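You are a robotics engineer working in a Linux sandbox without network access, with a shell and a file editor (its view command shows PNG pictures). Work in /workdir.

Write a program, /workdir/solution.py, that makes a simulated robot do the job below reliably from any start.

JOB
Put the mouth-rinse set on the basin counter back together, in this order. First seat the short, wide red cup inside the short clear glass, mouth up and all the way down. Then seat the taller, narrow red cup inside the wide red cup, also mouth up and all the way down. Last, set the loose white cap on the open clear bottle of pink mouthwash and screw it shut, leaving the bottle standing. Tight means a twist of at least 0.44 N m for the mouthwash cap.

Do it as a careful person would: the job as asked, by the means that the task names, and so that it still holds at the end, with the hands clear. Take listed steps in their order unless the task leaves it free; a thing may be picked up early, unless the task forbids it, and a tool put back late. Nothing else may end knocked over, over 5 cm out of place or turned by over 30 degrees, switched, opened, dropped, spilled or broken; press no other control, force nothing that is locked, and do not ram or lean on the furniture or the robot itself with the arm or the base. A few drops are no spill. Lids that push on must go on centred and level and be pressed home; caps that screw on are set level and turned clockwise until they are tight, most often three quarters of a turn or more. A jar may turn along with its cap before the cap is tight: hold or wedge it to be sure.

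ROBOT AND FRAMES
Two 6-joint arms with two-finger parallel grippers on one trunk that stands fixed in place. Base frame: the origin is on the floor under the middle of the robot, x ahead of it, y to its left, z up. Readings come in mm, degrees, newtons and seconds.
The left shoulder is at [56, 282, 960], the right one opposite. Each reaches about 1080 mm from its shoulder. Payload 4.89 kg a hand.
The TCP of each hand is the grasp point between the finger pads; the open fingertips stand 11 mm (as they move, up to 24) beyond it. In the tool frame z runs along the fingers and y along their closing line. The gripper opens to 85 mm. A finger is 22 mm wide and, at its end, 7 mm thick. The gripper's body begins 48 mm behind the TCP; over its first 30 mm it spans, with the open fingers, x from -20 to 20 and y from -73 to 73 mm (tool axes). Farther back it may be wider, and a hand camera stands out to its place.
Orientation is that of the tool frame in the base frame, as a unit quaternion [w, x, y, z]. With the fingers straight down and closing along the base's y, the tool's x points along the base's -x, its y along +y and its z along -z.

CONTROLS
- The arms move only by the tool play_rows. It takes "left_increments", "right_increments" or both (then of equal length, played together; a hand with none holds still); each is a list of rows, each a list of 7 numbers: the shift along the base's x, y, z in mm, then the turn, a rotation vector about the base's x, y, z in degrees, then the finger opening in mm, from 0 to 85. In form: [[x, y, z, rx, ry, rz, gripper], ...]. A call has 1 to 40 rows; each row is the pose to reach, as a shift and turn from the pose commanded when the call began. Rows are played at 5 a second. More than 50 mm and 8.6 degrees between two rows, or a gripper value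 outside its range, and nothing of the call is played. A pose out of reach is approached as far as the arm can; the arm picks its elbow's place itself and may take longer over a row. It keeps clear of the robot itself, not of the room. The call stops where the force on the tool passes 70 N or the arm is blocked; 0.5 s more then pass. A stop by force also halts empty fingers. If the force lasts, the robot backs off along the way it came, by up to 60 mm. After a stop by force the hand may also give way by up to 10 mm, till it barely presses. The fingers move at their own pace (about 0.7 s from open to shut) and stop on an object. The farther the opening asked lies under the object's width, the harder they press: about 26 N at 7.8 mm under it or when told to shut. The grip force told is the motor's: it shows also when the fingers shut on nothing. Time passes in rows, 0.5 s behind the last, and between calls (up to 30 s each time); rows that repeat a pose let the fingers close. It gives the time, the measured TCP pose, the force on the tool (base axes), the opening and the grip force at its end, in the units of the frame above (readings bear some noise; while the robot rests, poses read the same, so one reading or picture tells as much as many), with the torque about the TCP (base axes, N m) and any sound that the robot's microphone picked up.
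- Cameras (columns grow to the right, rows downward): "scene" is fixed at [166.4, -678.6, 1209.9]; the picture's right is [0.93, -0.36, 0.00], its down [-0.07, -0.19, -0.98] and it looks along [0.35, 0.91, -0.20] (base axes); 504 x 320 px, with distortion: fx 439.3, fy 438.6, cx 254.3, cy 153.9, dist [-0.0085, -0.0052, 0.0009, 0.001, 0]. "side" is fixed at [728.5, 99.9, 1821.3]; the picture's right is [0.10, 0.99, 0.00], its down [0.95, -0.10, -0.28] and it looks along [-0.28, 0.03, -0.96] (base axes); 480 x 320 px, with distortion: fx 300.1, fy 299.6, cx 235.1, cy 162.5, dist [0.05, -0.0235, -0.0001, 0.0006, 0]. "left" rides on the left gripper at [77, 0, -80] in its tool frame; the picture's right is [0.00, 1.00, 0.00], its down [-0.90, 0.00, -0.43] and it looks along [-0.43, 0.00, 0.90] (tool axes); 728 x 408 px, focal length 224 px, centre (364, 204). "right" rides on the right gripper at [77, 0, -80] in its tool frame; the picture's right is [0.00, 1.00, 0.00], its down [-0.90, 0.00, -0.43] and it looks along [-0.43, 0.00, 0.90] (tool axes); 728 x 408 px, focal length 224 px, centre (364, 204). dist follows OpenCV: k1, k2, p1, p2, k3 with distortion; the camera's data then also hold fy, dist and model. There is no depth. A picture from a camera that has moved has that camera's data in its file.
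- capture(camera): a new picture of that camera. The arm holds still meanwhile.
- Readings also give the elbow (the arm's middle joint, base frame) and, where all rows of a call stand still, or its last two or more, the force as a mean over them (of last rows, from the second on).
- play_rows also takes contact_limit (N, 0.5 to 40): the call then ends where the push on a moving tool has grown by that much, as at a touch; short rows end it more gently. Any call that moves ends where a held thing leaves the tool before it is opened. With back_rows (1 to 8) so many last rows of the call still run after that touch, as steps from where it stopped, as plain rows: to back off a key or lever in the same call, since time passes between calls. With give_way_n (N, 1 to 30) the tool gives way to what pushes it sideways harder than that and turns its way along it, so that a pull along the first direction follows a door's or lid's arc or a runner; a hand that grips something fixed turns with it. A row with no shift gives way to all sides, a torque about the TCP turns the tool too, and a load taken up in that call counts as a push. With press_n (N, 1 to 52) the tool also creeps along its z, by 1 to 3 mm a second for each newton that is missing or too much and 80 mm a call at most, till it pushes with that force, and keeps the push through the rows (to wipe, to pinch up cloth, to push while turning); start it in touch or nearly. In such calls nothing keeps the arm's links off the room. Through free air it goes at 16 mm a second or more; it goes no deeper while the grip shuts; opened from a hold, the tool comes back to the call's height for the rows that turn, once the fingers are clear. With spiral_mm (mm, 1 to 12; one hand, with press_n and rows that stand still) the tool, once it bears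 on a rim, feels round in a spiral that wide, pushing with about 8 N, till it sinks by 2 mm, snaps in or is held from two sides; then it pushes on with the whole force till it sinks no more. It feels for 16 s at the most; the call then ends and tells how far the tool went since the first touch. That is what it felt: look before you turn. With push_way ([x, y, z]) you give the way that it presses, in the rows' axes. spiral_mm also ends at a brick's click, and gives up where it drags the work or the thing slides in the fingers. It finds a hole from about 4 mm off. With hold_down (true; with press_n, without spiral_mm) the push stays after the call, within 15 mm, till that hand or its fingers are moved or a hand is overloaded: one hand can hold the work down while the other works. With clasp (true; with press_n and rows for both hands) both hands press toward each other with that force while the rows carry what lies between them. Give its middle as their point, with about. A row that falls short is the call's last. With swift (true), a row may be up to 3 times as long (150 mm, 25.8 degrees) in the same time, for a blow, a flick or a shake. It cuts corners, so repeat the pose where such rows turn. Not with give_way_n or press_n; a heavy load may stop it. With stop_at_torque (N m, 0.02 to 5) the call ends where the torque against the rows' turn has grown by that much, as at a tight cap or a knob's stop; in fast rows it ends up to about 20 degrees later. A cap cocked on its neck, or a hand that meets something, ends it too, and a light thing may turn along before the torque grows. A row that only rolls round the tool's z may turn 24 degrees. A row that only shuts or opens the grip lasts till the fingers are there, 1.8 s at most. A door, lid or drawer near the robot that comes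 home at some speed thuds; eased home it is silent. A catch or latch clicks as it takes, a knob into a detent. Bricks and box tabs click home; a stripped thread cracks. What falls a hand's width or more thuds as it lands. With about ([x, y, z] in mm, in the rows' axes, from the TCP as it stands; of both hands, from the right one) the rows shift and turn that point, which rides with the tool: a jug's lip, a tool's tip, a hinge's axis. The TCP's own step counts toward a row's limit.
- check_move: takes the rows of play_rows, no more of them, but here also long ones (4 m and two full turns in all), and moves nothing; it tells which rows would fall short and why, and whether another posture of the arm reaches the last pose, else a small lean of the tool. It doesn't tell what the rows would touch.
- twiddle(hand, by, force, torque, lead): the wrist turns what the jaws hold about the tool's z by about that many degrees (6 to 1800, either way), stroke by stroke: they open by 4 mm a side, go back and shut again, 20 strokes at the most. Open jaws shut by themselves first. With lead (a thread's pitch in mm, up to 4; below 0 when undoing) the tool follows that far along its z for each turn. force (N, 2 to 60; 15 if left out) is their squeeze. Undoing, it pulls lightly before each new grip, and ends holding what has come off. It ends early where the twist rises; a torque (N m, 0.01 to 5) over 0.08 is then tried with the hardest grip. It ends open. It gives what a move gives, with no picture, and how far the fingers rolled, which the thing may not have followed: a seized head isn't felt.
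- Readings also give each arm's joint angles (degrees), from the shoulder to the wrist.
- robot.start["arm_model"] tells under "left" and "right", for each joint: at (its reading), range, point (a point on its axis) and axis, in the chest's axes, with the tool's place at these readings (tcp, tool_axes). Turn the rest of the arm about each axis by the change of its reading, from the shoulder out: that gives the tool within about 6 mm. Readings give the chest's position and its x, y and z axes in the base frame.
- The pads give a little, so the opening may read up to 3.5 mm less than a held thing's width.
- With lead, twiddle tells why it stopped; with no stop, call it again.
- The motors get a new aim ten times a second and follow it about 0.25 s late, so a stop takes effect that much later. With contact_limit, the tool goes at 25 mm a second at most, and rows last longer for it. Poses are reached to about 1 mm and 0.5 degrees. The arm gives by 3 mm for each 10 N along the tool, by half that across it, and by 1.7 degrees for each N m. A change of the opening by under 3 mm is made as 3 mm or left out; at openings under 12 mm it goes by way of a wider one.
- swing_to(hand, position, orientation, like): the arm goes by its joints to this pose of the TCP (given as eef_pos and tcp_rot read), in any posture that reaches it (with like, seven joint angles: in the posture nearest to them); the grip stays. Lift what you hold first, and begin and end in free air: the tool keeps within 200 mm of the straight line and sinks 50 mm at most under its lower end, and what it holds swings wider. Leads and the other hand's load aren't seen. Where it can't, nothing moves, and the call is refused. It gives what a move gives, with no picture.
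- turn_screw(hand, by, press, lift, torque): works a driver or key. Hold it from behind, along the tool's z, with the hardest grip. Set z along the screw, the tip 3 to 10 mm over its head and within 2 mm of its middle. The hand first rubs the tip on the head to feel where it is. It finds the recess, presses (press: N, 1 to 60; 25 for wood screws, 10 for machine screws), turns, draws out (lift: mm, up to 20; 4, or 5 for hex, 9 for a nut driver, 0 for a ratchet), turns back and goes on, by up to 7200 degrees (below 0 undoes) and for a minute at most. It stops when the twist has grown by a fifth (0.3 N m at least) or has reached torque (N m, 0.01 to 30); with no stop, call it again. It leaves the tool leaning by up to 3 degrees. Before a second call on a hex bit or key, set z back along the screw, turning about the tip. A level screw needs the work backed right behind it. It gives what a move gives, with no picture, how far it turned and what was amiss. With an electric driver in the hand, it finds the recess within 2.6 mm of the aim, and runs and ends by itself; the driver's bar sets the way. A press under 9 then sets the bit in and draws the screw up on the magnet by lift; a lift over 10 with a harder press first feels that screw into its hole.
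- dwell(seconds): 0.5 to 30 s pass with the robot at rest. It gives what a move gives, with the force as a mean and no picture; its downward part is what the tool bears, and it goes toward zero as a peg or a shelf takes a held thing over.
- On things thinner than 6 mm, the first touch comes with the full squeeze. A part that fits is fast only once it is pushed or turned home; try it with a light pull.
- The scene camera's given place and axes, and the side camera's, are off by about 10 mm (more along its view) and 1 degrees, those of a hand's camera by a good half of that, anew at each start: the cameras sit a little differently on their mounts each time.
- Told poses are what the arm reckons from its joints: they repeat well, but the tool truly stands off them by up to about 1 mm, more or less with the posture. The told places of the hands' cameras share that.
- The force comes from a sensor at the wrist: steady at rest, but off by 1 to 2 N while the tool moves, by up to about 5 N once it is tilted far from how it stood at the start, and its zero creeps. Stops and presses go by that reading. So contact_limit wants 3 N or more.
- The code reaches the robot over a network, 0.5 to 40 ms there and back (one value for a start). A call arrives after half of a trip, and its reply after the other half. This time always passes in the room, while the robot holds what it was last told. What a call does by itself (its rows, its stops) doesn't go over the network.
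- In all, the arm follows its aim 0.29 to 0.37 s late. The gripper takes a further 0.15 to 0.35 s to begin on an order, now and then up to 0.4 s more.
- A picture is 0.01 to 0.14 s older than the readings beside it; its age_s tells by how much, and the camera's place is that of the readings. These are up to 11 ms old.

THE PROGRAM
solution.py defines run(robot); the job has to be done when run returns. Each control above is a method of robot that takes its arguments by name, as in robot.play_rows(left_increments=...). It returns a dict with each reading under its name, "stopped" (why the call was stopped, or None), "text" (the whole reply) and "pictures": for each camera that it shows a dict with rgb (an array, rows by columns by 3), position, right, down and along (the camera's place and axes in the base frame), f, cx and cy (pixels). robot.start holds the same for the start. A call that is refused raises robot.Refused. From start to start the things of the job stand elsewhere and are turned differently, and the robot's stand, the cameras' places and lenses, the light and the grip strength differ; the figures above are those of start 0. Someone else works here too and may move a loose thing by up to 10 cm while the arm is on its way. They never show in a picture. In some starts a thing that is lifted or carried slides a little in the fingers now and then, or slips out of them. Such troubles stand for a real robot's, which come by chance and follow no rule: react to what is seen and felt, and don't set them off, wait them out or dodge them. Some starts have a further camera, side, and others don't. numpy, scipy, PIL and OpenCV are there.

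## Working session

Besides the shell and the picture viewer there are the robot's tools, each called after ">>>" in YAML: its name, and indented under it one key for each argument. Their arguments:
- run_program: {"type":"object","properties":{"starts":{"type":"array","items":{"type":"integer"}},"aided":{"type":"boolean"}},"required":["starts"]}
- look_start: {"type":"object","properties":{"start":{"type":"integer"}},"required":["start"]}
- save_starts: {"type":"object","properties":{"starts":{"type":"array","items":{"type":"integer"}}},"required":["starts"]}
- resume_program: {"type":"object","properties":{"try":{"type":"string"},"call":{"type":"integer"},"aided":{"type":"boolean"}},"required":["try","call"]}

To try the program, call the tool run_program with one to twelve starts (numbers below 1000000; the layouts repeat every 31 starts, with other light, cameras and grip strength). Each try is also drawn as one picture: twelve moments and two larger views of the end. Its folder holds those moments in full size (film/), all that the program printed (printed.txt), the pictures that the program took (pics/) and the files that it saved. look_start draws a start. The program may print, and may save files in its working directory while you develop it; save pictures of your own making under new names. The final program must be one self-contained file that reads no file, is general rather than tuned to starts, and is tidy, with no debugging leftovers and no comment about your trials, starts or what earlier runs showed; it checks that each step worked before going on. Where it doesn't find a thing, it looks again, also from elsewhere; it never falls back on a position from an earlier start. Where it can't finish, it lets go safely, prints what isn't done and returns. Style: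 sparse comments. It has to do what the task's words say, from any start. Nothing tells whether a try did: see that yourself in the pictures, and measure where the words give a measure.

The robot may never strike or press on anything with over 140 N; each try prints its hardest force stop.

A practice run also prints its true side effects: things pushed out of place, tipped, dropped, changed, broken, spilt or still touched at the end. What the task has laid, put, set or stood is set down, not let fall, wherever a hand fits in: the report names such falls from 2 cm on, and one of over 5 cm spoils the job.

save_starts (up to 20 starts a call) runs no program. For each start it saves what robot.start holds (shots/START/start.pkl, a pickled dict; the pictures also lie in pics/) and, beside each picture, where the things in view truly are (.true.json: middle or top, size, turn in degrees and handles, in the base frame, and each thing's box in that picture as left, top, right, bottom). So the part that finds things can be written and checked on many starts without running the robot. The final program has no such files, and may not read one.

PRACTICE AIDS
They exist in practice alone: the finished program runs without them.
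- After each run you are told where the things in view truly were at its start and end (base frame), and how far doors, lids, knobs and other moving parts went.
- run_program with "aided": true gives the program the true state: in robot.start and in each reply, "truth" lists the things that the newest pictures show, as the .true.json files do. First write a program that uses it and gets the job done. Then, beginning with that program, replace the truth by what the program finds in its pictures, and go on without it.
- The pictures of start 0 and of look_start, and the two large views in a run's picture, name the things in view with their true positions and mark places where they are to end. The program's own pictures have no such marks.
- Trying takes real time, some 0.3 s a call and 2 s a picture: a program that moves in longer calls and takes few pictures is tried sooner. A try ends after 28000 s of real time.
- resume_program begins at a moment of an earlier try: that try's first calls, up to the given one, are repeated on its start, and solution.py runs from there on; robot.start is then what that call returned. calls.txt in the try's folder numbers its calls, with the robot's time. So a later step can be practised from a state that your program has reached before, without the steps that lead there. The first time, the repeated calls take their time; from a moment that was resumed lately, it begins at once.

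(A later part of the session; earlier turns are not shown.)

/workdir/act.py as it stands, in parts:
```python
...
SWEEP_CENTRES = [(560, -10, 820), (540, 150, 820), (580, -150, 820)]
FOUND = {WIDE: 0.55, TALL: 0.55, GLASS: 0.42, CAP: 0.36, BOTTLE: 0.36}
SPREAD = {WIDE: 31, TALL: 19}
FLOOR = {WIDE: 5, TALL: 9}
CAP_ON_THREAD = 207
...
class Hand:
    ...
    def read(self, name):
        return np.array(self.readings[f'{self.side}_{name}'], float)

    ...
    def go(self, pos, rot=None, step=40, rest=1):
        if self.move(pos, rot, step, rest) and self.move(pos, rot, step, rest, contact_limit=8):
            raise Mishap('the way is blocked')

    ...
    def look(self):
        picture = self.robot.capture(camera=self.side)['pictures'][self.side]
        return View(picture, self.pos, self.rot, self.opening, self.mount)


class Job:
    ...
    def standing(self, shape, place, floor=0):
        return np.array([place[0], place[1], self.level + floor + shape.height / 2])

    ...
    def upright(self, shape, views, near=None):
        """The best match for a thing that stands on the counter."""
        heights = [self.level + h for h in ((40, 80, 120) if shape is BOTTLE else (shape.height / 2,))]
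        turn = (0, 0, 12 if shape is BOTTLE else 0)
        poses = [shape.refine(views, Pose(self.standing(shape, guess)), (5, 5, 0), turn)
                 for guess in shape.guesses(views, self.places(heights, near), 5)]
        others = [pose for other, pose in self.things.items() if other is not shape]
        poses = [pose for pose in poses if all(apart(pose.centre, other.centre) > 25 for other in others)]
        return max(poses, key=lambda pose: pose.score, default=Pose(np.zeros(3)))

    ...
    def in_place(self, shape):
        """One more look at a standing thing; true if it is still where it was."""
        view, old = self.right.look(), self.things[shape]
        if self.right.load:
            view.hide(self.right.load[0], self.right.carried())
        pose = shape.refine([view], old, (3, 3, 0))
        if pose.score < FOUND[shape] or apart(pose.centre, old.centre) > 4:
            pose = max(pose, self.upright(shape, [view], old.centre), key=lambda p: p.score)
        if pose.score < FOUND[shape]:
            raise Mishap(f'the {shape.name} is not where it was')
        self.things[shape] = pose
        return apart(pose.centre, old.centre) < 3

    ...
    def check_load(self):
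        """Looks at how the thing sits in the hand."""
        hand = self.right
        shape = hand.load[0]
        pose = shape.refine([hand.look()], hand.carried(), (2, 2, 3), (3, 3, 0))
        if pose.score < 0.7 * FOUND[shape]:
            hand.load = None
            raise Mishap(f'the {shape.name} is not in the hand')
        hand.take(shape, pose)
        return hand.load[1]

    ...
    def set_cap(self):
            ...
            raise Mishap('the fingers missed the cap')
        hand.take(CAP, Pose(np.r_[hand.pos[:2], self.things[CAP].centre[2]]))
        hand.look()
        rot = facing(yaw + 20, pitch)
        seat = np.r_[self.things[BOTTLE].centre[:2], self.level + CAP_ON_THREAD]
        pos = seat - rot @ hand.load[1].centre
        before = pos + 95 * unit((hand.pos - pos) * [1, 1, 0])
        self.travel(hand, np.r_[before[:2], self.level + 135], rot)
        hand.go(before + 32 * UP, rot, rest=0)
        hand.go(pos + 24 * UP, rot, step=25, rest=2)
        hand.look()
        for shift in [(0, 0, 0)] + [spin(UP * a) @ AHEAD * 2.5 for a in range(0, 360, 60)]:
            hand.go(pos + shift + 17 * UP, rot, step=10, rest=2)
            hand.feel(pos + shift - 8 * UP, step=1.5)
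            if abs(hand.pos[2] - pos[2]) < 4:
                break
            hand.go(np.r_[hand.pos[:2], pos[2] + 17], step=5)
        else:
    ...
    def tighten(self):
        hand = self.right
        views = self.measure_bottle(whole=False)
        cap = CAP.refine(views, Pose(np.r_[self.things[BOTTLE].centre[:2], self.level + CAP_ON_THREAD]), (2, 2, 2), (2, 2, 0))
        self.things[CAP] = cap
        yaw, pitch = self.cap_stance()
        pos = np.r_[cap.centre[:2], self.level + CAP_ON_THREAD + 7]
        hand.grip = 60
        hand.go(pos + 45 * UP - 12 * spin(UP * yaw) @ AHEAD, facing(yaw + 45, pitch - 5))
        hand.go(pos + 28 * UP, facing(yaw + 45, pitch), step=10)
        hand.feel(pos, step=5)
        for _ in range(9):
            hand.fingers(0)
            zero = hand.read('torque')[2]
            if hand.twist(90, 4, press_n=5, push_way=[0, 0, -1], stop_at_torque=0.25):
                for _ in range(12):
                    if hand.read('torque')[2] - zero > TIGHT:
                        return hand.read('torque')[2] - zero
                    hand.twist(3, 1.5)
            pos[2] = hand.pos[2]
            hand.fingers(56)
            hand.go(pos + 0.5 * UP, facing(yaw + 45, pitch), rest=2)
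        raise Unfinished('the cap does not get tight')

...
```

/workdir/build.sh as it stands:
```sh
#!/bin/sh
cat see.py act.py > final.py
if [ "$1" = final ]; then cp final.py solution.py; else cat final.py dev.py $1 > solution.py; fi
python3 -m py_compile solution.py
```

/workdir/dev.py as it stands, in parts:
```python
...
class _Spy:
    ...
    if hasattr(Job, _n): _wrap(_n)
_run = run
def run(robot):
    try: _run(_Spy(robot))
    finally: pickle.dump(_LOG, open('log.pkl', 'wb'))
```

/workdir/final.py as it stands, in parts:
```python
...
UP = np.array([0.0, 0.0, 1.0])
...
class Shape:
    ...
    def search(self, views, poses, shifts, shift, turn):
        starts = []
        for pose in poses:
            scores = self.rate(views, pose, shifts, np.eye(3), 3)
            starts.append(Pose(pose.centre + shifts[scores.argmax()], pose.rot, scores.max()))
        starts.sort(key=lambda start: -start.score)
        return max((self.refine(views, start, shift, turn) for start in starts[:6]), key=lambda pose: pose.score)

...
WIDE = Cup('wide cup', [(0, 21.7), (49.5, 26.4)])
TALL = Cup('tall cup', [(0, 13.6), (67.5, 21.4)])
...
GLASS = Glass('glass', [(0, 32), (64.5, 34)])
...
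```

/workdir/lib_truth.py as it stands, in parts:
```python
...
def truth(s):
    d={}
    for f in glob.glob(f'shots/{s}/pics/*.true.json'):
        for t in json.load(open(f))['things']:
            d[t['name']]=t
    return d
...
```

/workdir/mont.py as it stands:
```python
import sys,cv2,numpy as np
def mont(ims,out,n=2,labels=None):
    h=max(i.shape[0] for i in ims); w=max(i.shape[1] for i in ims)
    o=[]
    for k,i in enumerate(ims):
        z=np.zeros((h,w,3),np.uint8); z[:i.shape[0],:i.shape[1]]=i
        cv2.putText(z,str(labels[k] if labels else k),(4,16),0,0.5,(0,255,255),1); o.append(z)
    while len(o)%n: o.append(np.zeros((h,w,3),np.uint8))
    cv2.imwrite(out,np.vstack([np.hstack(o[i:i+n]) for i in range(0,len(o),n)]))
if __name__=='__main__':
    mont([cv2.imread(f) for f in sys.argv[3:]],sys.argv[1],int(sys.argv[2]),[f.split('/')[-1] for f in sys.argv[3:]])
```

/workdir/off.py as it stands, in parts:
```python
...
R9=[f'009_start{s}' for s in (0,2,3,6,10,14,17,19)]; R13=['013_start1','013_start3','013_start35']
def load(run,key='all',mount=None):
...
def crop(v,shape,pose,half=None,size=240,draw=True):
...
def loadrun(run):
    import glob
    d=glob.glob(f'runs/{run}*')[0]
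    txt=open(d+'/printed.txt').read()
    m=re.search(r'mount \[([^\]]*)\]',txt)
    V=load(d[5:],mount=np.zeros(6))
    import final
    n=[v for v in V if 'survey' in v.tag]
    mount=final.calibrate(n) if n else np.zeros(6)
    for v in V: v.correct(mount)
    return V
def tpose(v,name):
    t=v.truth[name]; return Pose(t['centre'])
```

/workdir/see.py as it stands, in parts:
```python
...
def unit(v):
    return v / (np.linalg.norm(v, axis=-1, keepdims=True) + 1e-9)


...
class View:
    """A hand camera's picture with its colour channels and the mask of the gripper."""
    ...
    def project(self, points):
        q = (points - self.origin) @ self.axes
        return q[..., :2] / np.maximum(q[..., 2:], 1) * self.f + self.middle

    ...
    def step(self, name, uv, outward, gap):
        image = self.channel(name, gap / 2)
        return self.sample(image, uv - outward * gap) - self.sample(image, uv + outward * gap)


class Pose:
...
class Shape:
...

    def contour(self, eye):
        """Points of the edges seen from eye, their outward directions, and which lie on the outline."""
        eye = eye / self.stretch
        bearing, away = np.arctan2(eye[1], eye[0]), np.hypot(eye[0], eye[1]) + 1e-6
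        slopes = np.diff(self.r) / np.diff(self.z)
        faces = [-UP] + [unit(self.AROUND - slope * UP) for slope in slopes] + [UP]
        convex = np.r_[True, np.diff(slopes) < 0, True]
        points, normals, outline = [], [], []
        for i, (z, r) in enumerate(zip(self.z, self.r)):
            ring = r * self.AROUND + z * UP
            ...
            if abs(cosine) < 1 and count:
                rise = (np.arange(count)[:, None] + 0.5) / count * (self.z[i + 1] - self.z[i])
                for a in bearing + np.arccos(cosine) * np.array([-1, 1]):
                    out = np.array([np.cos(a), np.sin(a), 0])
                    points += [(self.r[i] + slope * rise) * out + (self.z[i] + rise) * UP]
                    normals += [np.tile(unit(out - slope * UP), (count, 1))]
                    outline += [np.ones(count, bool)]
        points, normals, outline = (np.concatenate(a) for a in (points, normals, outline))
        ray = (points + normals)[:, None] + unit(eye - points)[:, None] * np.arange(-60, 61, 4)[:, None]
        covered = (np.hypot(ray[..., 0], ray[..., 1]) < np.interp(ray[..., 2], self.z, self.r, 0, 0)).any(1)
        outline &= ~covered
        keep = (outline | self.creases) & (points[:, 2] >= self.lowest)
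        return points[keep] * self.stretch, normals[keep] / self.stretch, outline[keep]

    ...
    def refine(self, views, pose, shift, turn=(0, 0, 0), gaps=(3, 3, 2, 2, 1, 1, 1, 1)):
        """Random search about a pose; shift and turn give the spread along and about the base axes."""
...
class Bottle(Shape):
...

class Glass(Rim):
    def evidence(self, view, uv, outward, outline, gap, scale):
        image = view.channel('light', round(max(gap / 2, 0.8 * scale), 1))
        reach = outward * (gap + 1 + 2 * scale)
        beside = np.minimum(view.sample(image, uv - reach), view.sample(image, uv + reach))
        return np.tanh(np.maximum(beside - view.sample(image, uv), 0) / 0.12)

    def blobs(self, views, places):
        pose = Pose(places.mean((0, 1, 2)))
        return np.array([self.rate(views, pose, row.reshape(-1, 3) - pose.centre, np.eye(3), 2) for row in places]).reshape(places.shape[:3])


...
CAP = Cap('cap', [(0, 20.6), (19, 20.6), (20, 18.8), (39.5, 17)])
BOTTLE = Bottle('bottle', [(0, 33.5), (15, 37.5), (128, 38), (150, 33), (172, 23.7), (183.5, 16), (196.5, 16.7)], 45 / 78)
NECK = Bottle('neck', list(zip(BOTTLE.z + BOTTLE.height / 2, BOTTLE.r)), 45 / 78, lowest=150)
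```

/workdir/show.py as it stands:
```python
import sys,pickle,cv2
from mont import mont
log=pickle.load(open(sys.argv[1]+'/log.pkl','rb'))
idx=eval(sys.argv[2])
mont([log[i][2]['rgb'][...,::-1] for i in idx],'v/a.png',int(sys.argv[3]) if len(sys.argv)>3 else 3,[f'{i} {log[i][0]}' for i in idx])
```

View /workdir/v/a.png

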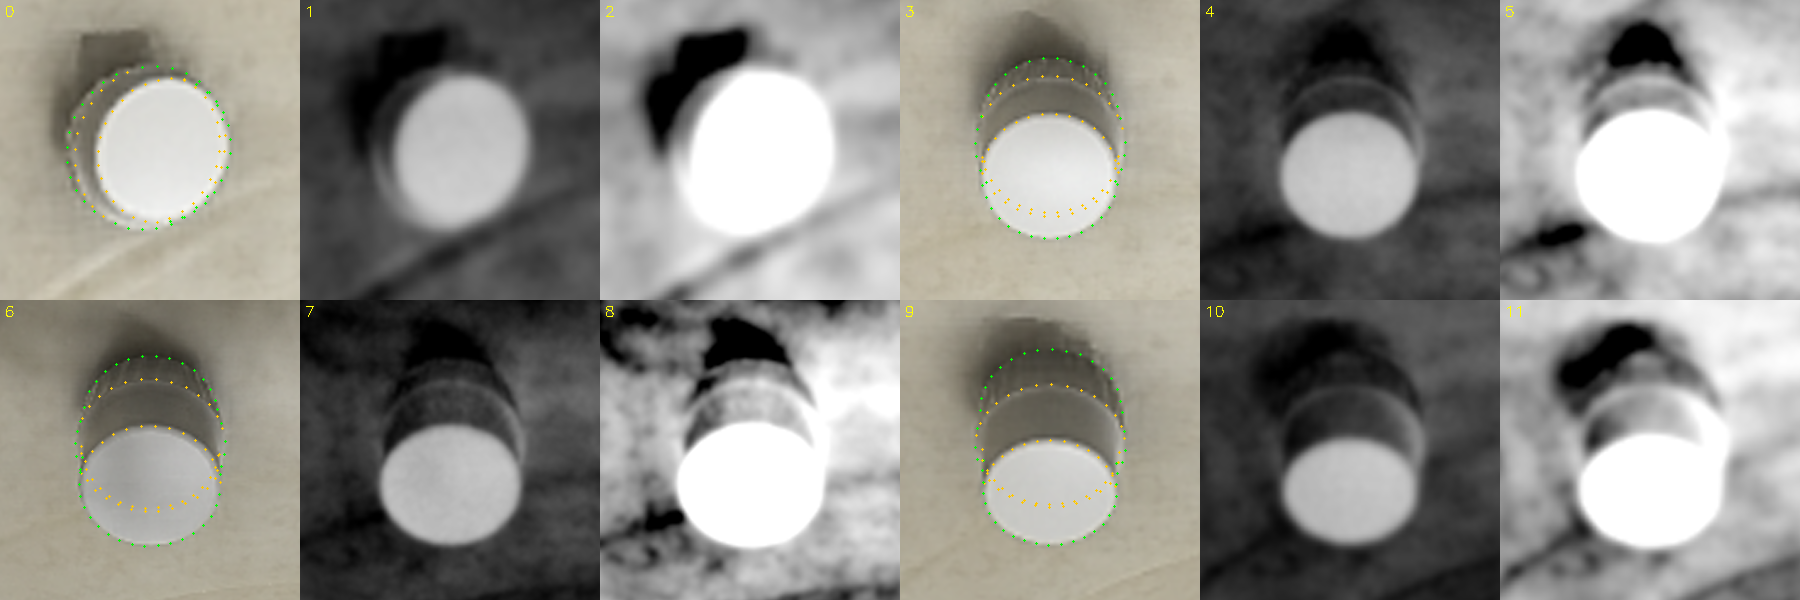

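```bash
cd /workdir && python3 - <<'EOF'
s=open('see.py').read()
old=s[s.index("        ray = (points + normals)"):s.index("        return points[keep] * self.stretch")]
new='''        sight = unit(eye - points)[:, None] * np.arange(-60, 61, 4)[:, None]
        outline &= ~self.contains((points + normals)[:, None] + sight).any(1)
        visible = ~self.contains(points[:, None] + sight[:, 17:]).any(1)
        keep = (outline | visible & self.creases) & (points[:, 2] >= self.lowest)
'''
s=s.replace(old,new)
s=s.replace('''    def contour(self, eye):
        """Points of the edges''','''    def contains(self, points):
        return np.hypot(points[..., 0], points[..., 1]) < np.interp(points[..., 2], self.z, self.r, 0, 0)

    def contour(self, eye):
        """Points of the edges''')
s=s.replace('''class Glass(Rim):''','''class Top(Rim):
    colour, contrast = 'white', 0.06


class Glass(Rim):''')
s=s.replace('''BOTTLE = Bottle(''','''CAP_TOP = Top('cap', [(0, 17), (CAP.height, 17)])
BOTTLE = Bottle(''')
open('see.py','w').write(s)
EOF
./build.sh; cat > t1.py <<'EOF'
from off import *
for run in R9+R13+['015_start1']:
    V=loadrun(run) if run[:3]=='015' else load(run)
    out={}
    for i,v in enumerate(V):
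        t=v.truth.get('mouthwash cap')
        if not t or t['tilt']>3: continue
        c=np.array(t['centre'],float)
        uv=v.project(c)
        if not(30<uv[0]<700 and 30<uv[1]<380) or v.clear[int(uv[1]),int(uv[0])]<1: continue
        d=np.linalg.norm(v.origin-c)
        if d>330: continue
        key=(v.tag.split('/')[-1], int(d//60)*60, c[2]>900)
        if key in out: continue
        a=CAP.refine([v],Pose(c),(2,2,0)); b=CAP_TOP.refine([v],Pose(c),(2,2,0))
        out[key]=1
        print(run[4:],i,key,a.centre[:2]-c[:2],f'{a.score:.2f}',b.centre[:2]-c[:2],f'{b.score:.2f}')
EOF
python3 t1.py | head -70
```

```text
start0 5 ('cal', 300, np.False_) [0.6 0.2] 0.69 [ 0.  -0.3] 0.61
start0 14 ('wide rinse cup', 240, np.False_) [ 0.6 -0.2] 0.49 [ 0.5 -0.4] 0.78
start0 15 ('wide rinse cup', 180, np.False_) [0.3 0.3] 0.43 [0.2 0.2] 0.76
start0 16 ('tall rinse cup', 300, np.False_) [0.5 0.2] 0.47 [0.2 0.2] 0.80
start0 17 ('tall rinse cup', 240, np.False_) [1.8 1.9] 0.43 [1.6 1.6] 0.80
start0 18 ('mouthwash cap', 240, np.False_) [ 0.4 -0.3] 0.53 [ 0.4 -0.4] 0.78
start0 19 ('mouthwash cap', 120, np.False_) [ 0.4 -0.4] 0.46 [ 0.3 -0.5] 0.80
start2 7 ('cal', 300, np.False_) [-0.8  0.3] 0.69 [-1.   0.6] 0.77
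start2 14 ('wide rinse cup', 240, np.False_) [-0.5 -0.3] 0.43 [-0.7 -0.4] 0.84
start2 15 ('wide rinse cup', 180, np.False_) [-0.6  0.1] 0.36 [-0.7  0. ] 0.84
start2 18 ('mouthwash cap', 240, np.False_) [-0.9  0.2] 0.50 [-1.1 -0. ] 0.85
start2 19 ('mouthwash cap', 120, np.False_) [-0.9  0.2] 0.41 [-1.   0.1] 0.86
start3 5 ('cal', 240, np.False_) [-0.5 -1.3] 0.67 [-0.7 -1.6] 0.67
start3 12 ('short glass', 240, np.False_) [-0.2 -1.7] 0.55 [-0.3 -1.9] 0.81
start3 13 ('short glass', 180, np.False_) [ 0.1 -2.2] 0.48 [ 0.  -2.4] 0.81
start3 14 ('wide rinse cup', 240, np.False_) [-0.8 -2.2] 0.45 [-0.9 -2.3] 0.86
start3 15 ('wide rinse cup', 180, np.False_) [-0.9 -2.7] 0.36 [-1.2 -2.9] 0.86
start3 16 ('tall rinse cup', 240, np.False_) [-0.3 -2.4] 0.47 [-0.4 -2.6] 0.84
start3 18 ('mouthwash cap', 240, np.False_) [-0.6 -1.2] 0.52 [-0.8 -1.4] 0.85
start3 19 ('mouthwash cap', 120, np.False_) [-0.6 -1.1] 0.43 [-0.9 -1.1] 0.85
start6 5 ('cal', 240, np.False_) [0.7 0.7] 0.71 [0.3 0.2] 0.67
start6 14 ('wide rinse cup', 240, np.False_) [ 0.7 -0.3] 0.51 [ 0.5 -0.4] 0.82
start6 15 ('wide rinse cup', 180, np.False_) [ 0.4 -0.2] 0.45 [ 0.3 -0.5] 0.81
start6 18 ('mouthwash cap', 240, np.False_) [0.1 0.2] 0.51 [0.  0.1] 0.83
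start6 19 ('mouthwash cap', 120, np.False_) [0.4 0.2] 0.42 [0.1 0.2] 0.85
start10 5 ('cal', 300, np.False_) [-0.4  0. ] 0.70 [-0.6 -0.2] 0.73
start10 14 ('wide rinse cup', 300, np.False_) [-0.3  0. ] 0.49 [-0.2 -0. ] 0.87
start10 15 ('wide rinse cup', 240, np.False_) [0.8 0.2] 0.39 [ 0.3 -0.3] 0.86
start10 18 ('mouthwash cap', 240, np.False_) [-0.  -0.1] 0.52 [-0.1 -0.2] 0.85
start10 19 ('mouthwash cap', 120, np.False_) [0.3 0.4] 0.47 [-0.1  0.2] 0.87
start14 5 ('cal', 300, np.False_) [-0.4  0.6] 0.57 [-0.4  0.5] 0.77
start14 14 ('wide rinse cup', 300, np.False_) [-1.2 -1.1] 0.43 [-1.4 -1.3] 0.84
start14 15 ('wide rinse cup', 240, np.False_) [-1.5 -1.7] 0.34 [-2.  -2.1] 0.85
start14 18 ('mouthwash cap', 240, np.False_) [-0.8 -0.2] 0.47 [-1.  -0.2] 0.82
start14 19 ('mouthwash cap', 120, np.False_) [-0.9 -0.1] 0.40 [-1.3 -0. ] 0.85
start17 5 ('cal', 300, np.False_) [-0.5 -0.5] 0.70 [-0.6 -0.5] 0.71
start17 14 ('wide rinse cup', 300, np.False_) [-0.5 -1.8] 0.45 [-0.5 -1.4] 0.86
start17 15 ('wide rinse cup', 240, np.False_) [-0.4 -1.5] 0.36 [-0.9 -2. ] 0.86
start17 16 ('tall rinse cup', 240, np.False_) [-0.2 -1.2] 0.53 [-0.2 -1.3] 0.82
start17 17 ('tall rinse cup', 180, np.False_) [ 0.1 -1.2] 0.48 [ 0.1 -1.4] 0.82
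start17 18 ('mouthwash cap', 240, np.False_) [-0.5 -1.3] 0.49 [-0.6 -1.2] 0.85
start17 19 ('mouthwash cap', 120, np.False_) [-0.5 -0.4] 0.43 [-0.9 -0.4] 0.86
start19 5 ('cal', 300, np.False_) [-1.5  0.8] 0.59 [-1.6  0.8] 0.75
start19 12 ('short glass', 240, np.False_) [-1.4 -0.5] 0.56 [-1.5 -0.6] 0.76
start19 13 ('short glass', 180, np.False_) [-1.6 -0.8] 0.51 [-1.6 -0.9] 0.76
start19 14 ('wide rinse cup', 240, np.False_) [-1.7 -0.6] 0.45 [-2.  -0.7] 0.82
start19 15 ('wide rinse cup', 180, np.False_) [-1.8 -1.3] 0.36 [-2.2 -1.5] 0.81
start19 18 ('mouthwash cap', 240, np.False_) [-1.8 -0.1] 0.52 [-2.  -0.1] 0.80
start19 19 ('mouthwash cap', 120, np.False_) [-1.8  0.3] 0.42 [-2.1  0.2] 0.82
start1 5 ('cal', 300, np.False_) [-0.9  0.6] 0.63 [-0.9  0.7] 0.77
start1 8 ('wide rinse cup', 240, np.False_) [-0.8 -0.9] 0.46 [-0.9 -0.9] 0.86
start1 9 ('wide rinse cup', 180, np.False_) [-0.8 -0.9] 0.36 [-1.4 -1.2] 0.86
start1 12 ('wide rinse cup', 120, np.False_) [-1.4 -1.4] 0.34 [-1.9 -2.1] 0.83
start1 30 ('cap', 180, np.False_) [-0.6 -0.6] 0.45 [-0.8 -1.1] 0.86
start1 31 ('pre', 120, np.False_) [-1.1 -1.2] 0.39 [-2.1 -2.1] 0.87
start1 32 ('grip', 60, np.False_) [-3.  -6.3] 0.28 [-7.7 -8. ] 0.68
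start3 5 ('cal', 240, np.False_) [-0.6 -0.8] 0.62 [-0.7 -0.8] 0.71
start3 8 ('wide rinse cup', 240, np.False_) [-1.4 -2.1] 0.41 [-1.4 -2.1] 0.91
start3 9 ('wide rinse cup', 180, np.False_) [-1.7 -2. ] 0.29 [-1.9 -2.3] 0.89
start3 12 ('wide rinse cup', 120, np.False_) [-1.6 -1.5] 0.33 [-2.5 -1.8] 0.88
start3 19 ('tall rinse cup', 240, np.False_) [-0.6 -2.6] 0.41 [-0.5 -2.6] 0.84
start3 20 ('tall rinse cup', 180, np.False_) [-1.1 -2.5] 0.35 [-1.2 -3.2] 0.81
start3 30 ('cap', 180, np.False_) [-0.1 -1.5] 0.43 [-0.4 -1.6] 0.86
start3 31 ('pre', 120, np.False_) [-0.8 -1.9] 0.36 [-1.8 -2.7] 0.86
start3 32 ('grip', 60, np.False_) [-0.8 -1.9] 0.31 [-6.4 -7.5] 0.66
start35 5 ('cal', 240, np.False_) [-0.6 -0.4] 0.63 [-0.7 -0.2] 0.76
start35 8 ('wide rinse cup', 240, np.False_) [-1.  -1.8] 0.46 [-1.1 -2.1] 0.85
start35 9 ('wide rinse cup', 180, np.False_) [-1.2 -2. ] 0.37 [-1.5 -2.6] 0.83
start35 12 ('wide rinse cup', 120, np.False_) [-1.4 -1.6] 0.28 [-1.5 -3.4] 0.80
start35 19 ('tall rinse cup', 240, np.False_) [-1.6 -2.3] 0.43 [-1.7 -2.5] 0.87
```

```bash
cd /workdir && python3 - <<'EOF'
s=open('act.py').read()
s=s.replace("FOUND = {WIDE: 0.55, TALL: 0.55, GLASS: 0.42, CAP: 0.36, BOTTLE: 0.36}","FOUND = {WIDE: 0.55, TALL: 0.55, GLASS: 0.42, CAP: 0.38, BOTTLE: 0.36}")
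s=s.replace("""        poses = [shape.refine(views, Pose(self.standing(shape, guess)), (5, 5, 0), turn)
""","""        poses = [STANDING.get(shape, shape).refine(views, Pose(self.standing(shape, guess)), (5, 5, 0), turn)
""")
s=s.replace("        pose = shape.refine([view], old, (3, 3, 0))\n","        pose = STANDING.get(shape, shape).refine([view], old, (3, 3, 0))\n")
s=s.replace("SPREAD = {","STANDING = {CAP: CAP_TOP}\nSPREAD = {")
s=s.replace("cap = CAP.refine(views, Pose(np.r_[self.things[BOTTLE].centre[:2], self.level + CAP_ON_THREAD]), (2, 2, 2), (2, 2, 0))","cap = CAP_TOP.refine(views, Pose(np.r_[self.things[BOTTLE].centre[:2], self.level + CAP_ON_THREAD]), (2, 2, 2))")
s=s.replace("        hand.go(before + 32 * UP, rot, rest=0)\n","        hand.look()\n        hand.go(before + 32 * UP, rot, rest=2)\n        hand.look()\n")
open('act.py','w').write(s)
s=open('dev.py').read()
s=s.replace("""_run = run
def run(robot):
    try: _run(_Spy(robot))
    finally: pickle.dump(_LOG, open('log.pkl', 'wb'))""","""_run = run
_out = open('dev.txt', 'w')
_print = print
def print(*a):
    _print(*a, file=_out, flush=True)
    if str(a[0])[:1] not in ' 0123456789': _print(*a)
def run(robot):
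    try: _run(_Spy(robot))
    finally: pickle.dump(_LOG, open('log.pkl', 'wb'))""")
open('dev.py','w').write(s)
s=open('off.py').read()
s=s.replace("""    txt=open(d+'/printed.txt').read()
    m=re.search(r'mount \\[([^\\]]*)\\]',txt)
""","")
open('off.py','w').write(s)
EOF
./build.sh
```

```text
(no output)
```

>>> run_program:
  starts: [1]
  aided: true

```text
start 1: the program ran to its end; ended at 239 s after 192 calls; force stops 0; side effects: mouthwash is still touched; picture: runs/016_start1/film.png
truly, at the start (base frame, mm): wide rinse cup middle [389.0, -46.0, 849.0], turned 127.0 degrees; cup glass top [676.0, -64.0, 829.0], turned 37.0 degrees; tall rinse cup middle [516.0, -37.0, 858.0], turned 118.0 degrees; rinse cup top [389.0, -46.0, 828.0], turned 127.0 degrees; mouthwash bottle middle [780.0, -153.0, 922.0], turned -90.0 degrees; foam soap pump middle [823.0, -339.0, 980.0], slid to -0.0 (shut 0.0, open 7.0); mouthwash cap middle [400.0, 50.0, 844.0], turned -90.0 degrees; foam soap pump collar middle [826.0, -336.0, 949.0], turned -90.0 degrees; short glass middle [676.0, -64.0, 857.0], turned 37.0 degrees
truly, at the end (base frame, mm): wide rinse cup middle [676.0, -64.0, 854.0], turned 127.0 degrees; cup glass top [676.0, -64.0, 829.0], turned 37.0 degrees; tall rinse cup middle [677.0, -64.0, 867.0], turned 119.0 degrees; rinse cup top [676.0, -64.0, 833.0], turned 127.0 degrees; mouthwash bottle middle [782.0, -153.0, 923.0], turned -109.0 degrees; mouthwash cap middle [782.0, -153.0, 1030.0], turned -125.0 degrees; short glass middle [676.0, -64.0, 857.0], turned 37.0 degrees; face wash pump collar middle [837.0, 19.0, 989.0], turned -18.0 degrees; foam soap pump collar middle [826.0, -336.0, 949.0], turned -90.0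 degrees; foam soap pump middle [823.0, -339.0, 980.0], slid to -0.0 (shut 0.0, open 7.0); face wash bottle middle [837.0, 19.0, 905.0], turned -18.0 degrees; face wash pump middle [833.0, 19.0, 1021.0], slid to -0.0 (shut 0.0, open 8.0); foam soap dispenser middle [826.0, -336.0, 883.0], turned -90.0 degrees; faucet lever middle [790.0, 225.0, 928.0], turned to -0.0 degrees (shut 0.0, open 28.0); faucet temperature swivel middle [807.0, 225.0, 899.0], turned to -0.0 degrees (shut -45.0, open 45.0); drain lift rod middle [848.0, 225.0, 863.0], slid to -0.0 (shut 0.0, open 22.0)
truly, parts that move: foam soap pump slides from 0 (shut) to 7 (open) mm: -0 at the start, -0 to -0 on the way, -0 at the end; bathroom cleaner trigger turns from 0 (shut) to 20 (open) degrees: -0 at the start, -0 to -0 on the way, -0 at the end; red reset button slides from 0 (shut) to 3 (open) mm: -0 at the start, -0 to -0 on the way, -0 at the end; black test button slides from 0 (shut) to 3 (open) mm: -0 at the start, -0 to -0 on the way, -0 at the end; hand soap pump slides from 0 (shut) to 14 (open) mm: -0 at the start, -0 to -0 on the way, -0 at the end; face wash pump slides from 0 (shut) to 8 (open) mm: -0 at the start, -0 to -0 on the way, -0 at the end; faucet lever turns from 0 (shut) to 28 (open) degrees: -0 at the start, -0 to -0 on the way, -0 at the end; faucet temperature swivel turns from -45 (shut) to 45 (open) degrees: -0 at the start, -0 to -0 on the way, -0 at the end
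Not finished: the bottle is lost.
```

```bash
cd /workdir && tail -n +20 runs/016_start1/dev.txt | cut -c1-220 | head -60
```

```text
115s [74] #24  seated True tall cup [677.2 -64.6 864.9] t0 s0.83 err [ 0.2 -0.6 -2.1] t0
115s [74] #24 nest  tall cup [677.2 -64.6 864.9] t0 s0.83 err [ 0.2 -0.6 -2.1] t0
125s [83] #28  measure_bottle  bottle [ 779.7 -153.3  921.4] t0 s0.55 err [-0.3 -0.3 -0.6] t0
131s [87] #29   in_place True cap [399.3  49.5 843.2] t0 s0.84 err [-0.7 -0.5 -0.8] t0
133s [89] #30   in_place True cap [399.   49.4 843.2] t0 s0.85 err [-1.  -0.6 -0.8] t0
   [91] r [399.0, 49.5, 850.1] F [-0.2, 0.1, 0.8] Tz 0.03 op 66.3 85.2 
136s [91] #30  reach_for  cap [399.   49.4 843.2] t0 s0.85 err [-1.  -0.6 -0.8] t0 | yaw 15 lean 0
   [103] r [779.9, -154.1, 1036.9] F [-0.4, -0.4, 1.3] Tz -0.01 op 41.2 85.2 row 16 (right hand): the force on the tool changed by as much as [781.0, -153.0, 1031.0] 0 -75.0 [781.0, -154.0, 923.0] 0 -90.0
   [104] r [780.6, -153.3, 1036.1] F [0.9, 1.1, 3.7] Tz 0.02 op 41.2 85.2  [782.0, -153.0, 1030.0] 0 -125.0 [782.0, -153.0, 923.0] 0 -109.0
159s [106] #34 set_cap  
   [113] l [786.6, -153.8, 949.5] F [-4.7, -1.5, -5.1] Tz 0.33 op 62.0 85.2  [782.0, -153.0, 1030.0] 0 -125.0 [782.0, -153.0, 922.0] 0 -109.0
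178s [114] #34 hold_bottle  
203s [135] #41    any_way_up  bottle [ 564.  -272.4  921.7] t0 s0.17 err [-218.  -119.4   -1.3] t0
214s [154] #49    any_way_up  bottle [ 851.5 -148.8  921.7] t0 s0.16 err [69.5  4.2 -1.3] t0
226s [173] #57    any_way_up  bottle [ 853.9 -148.4  921.7] t0 s0.16 err [71.9  4.6 -0.3] t0
239s [192] #65    any_way_up  bottle [933.7 -83.2 921.7] t0 s0.17 err [151.7  69.8  -1.3] t0
239s [192] #65   find ! bottle [ 779.7 -153.3  921.4] t0 s0.55 err [-2.3 -0.3 -1.6] t0
239s [192] #65  measure_bottle ! bottle [ 779.7 -153.3  921.4] t0 s0.55 err [-2.3 -0.3 -1.6] t0
239s [192] #65 tighten ! cap [ 779.9 -154.1 1030. ] t0 s0.00 err [-2.1 -1.1 -0. ] t0
Not finished: the bottle is lost.
```

```bash
cd /workdir && python3 show.py runs/016_start1 "[24,26,30,31,32,33,34,35,36]" 3
```

```text
(no output)
```

View /workdir/v/a.png

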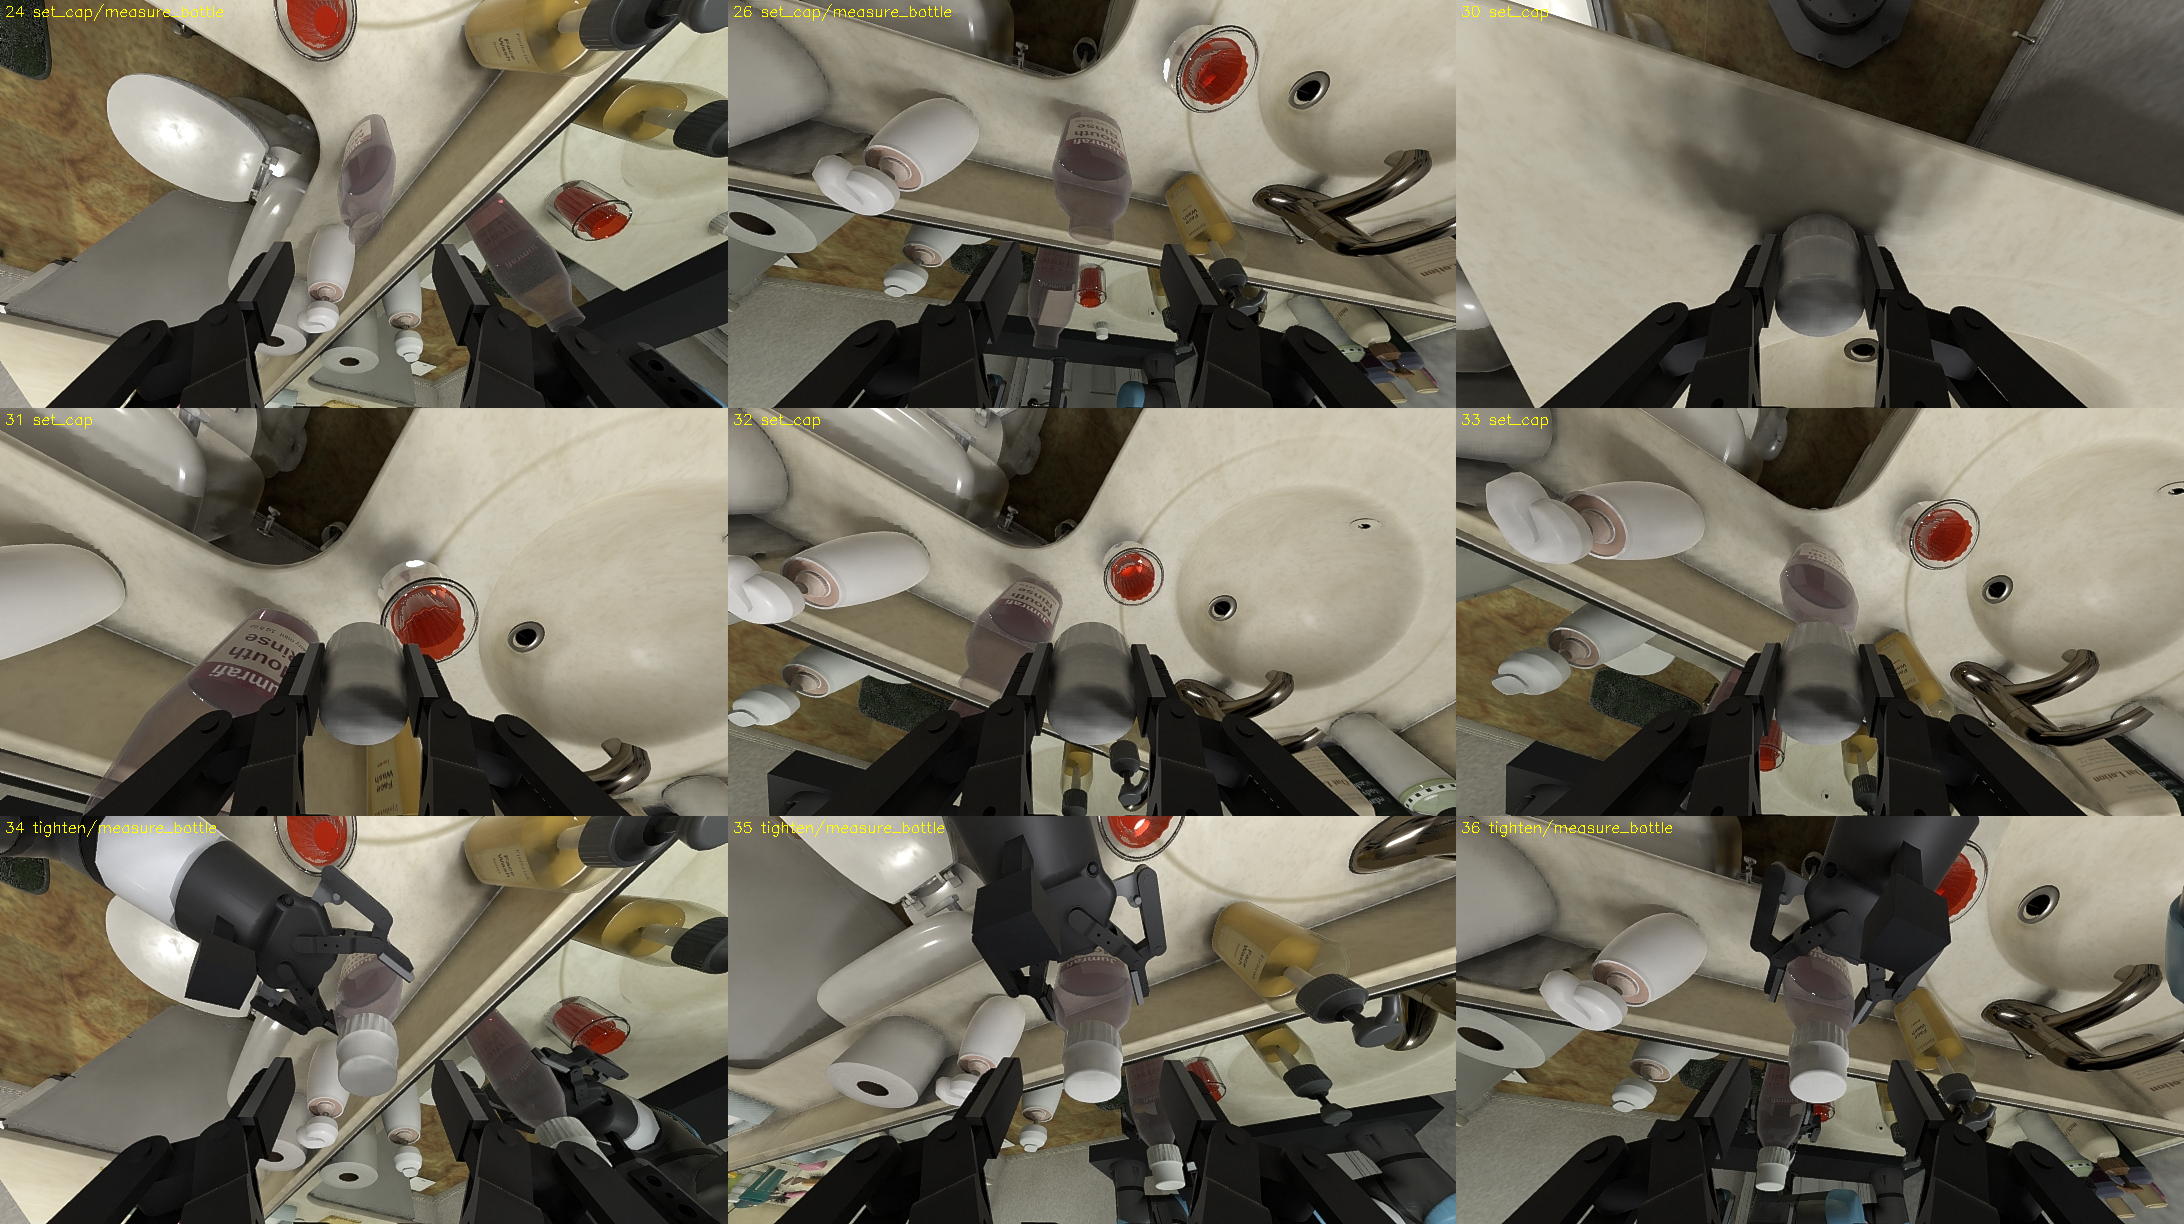

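View /workdir/runs/016_start1/film.png

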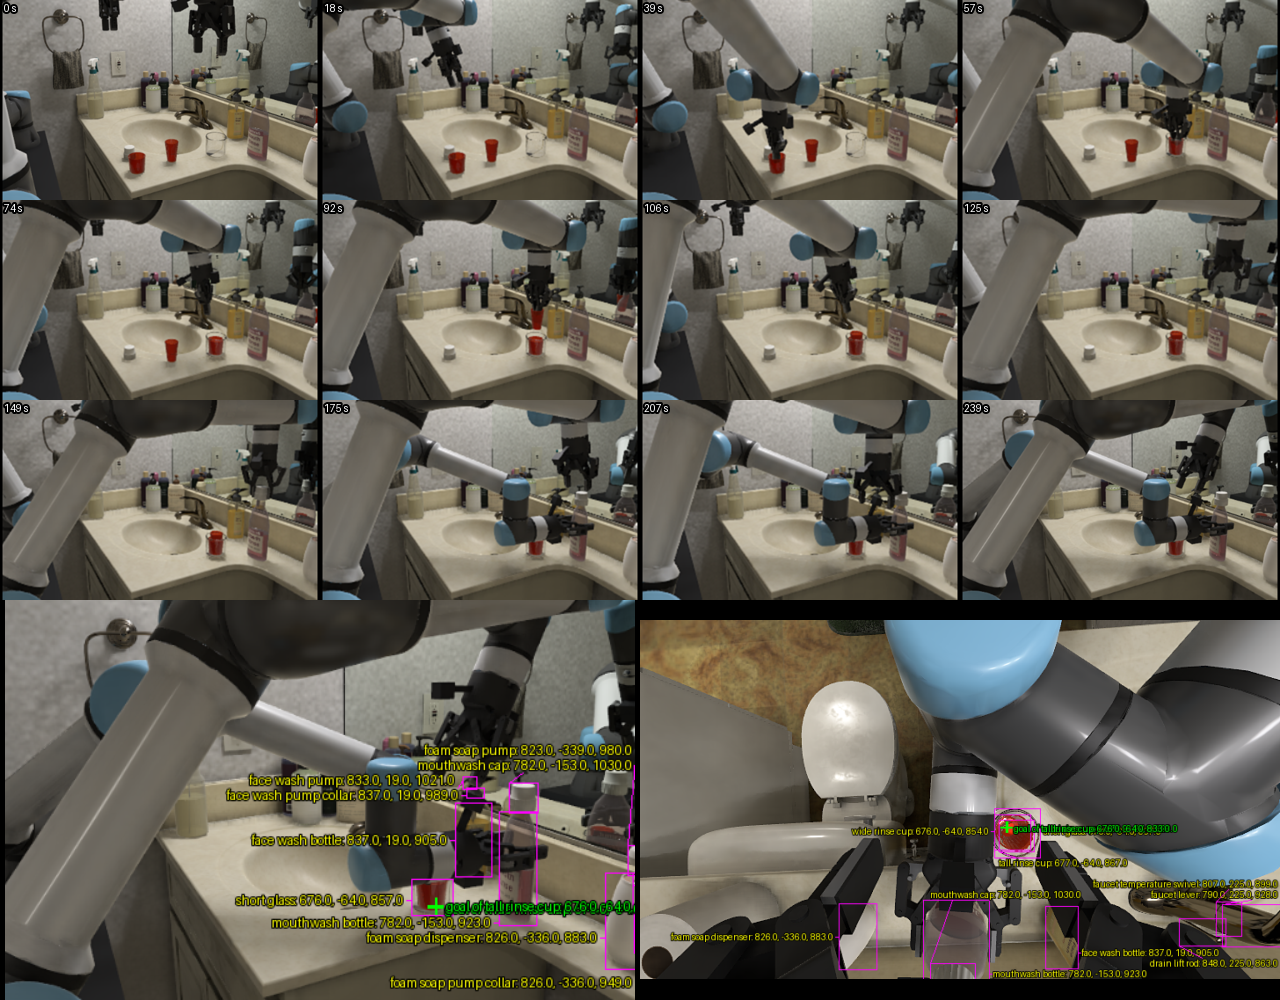

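```bash
cd /workdir && cat > t1.py <<'EOF'
from off import *
class Edges(Shape):
    def evidence(self, view, uv, outward, outline, gap, scale):
        return np.tanh(np.hypot(view.step('light', uv, outward, gap)/0.3, view.step('warm', uv, outward, gap)/0.1))
import see
_ch=View.channel
def channel(self,name,blur):
    if name=='warm':
        if (name,blur) not in self.cache:
            logs = np.log(cv2.GaussianBlur(np.float32(self.rgb), (0, 0), 0.6) + 12)
            self.cache[name,blur]=cv2.GaussianBlur(logs[...,0]-logs[...,2],(0,0),blur)
        return self.cache[name,blur]
    return _ch(self,name,blur)
View.channel=channel
HELD=Edges('cap', [(0, 20.6), (19, 20.6), (20, 18.8), (39.5, 17)])
V=loadrun('016_start1')
ims=[]
for i in (30,31,32,33):
    v=V[i]; t=tpose(v,'mouthwash cap')
    print(i,'truth inner',(t.centre-v.tcp)@v.tool)
    p=HELD.refine([v],t,(2,2,3),(3,3,0)); print('  fit',(p.centre-v.tcp)@v.tool,v.tool.T@p.axis*57,p.score)
    ims.append(crop(v,HELD,p,size=400))
for i in (34,35,36,37):
    v=V[i]; t=tpose(v,'mouthwash cap')
    p=CAP_TOP.refine(V[34:38],t,(2,2,2),(2,2,0)); print('  fit',p.centre-t.centre,p.tilt,p.score)
    ims.append(crop(v,CAP_TOP,p,size=400))
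    p=CAP.refine(V[34:38],t,(2,2,2),(2,2,0)); print('  fit full',p.centre-t.centre,p.tilt,p.score)
mont(ims,'v/a.png',4)
EOF
python3 t1.py
```

```text
30 truth inner [-1.1  0.2  5.1]
  fit [-1.5  0.3  7.7] [ -2.    0.4 -57. ] 0.832266092300415
31 truth inner [-1.   0.6  5.4]
  fit [-1.6  0.4  7.7] [ -3.2   1.3 -56.9] 0.9443591833114624
32 truth inner [-1.5 -0.   5.5]
  fit [-1.4 -0.   7.4] [ -2.4   0.4 -56.9] 0.9118788838386536
33 truth inner [-0.9 -0.4  5.2]
  fit [-1.2 -0.   7.4] [ -3.    1.3 -56.9] 0.6757968068122864
  fit [ 0.8 -0.3 -1.8] 2.155694908482624 0.7623007297515869
  fit full [-0.  -0.4 -1.1] 1.0810086528363165 0.4814007195493762
  fit [ 0.8 -0.2 -1.8] 2.317446902539713 0.7622092962265015
  fit full [ 0.1 -0.4 -1.1] 1.4408443289898536 0.48052925906445587
  fit [ 0.8 -0.3 -1.7] 2.245352869877896 0.7620387673377991
  fit full [-0.  -0.3 -1.1] 1.3515844387795555 0.4811644633977483
  fit [ 0.8 -0.2 -1.8] 2.2247116688258775 0.7622717618942261
  fit full [-0.  -0.3 -1.2] 1.007400673046912 0.48008968326167806
```

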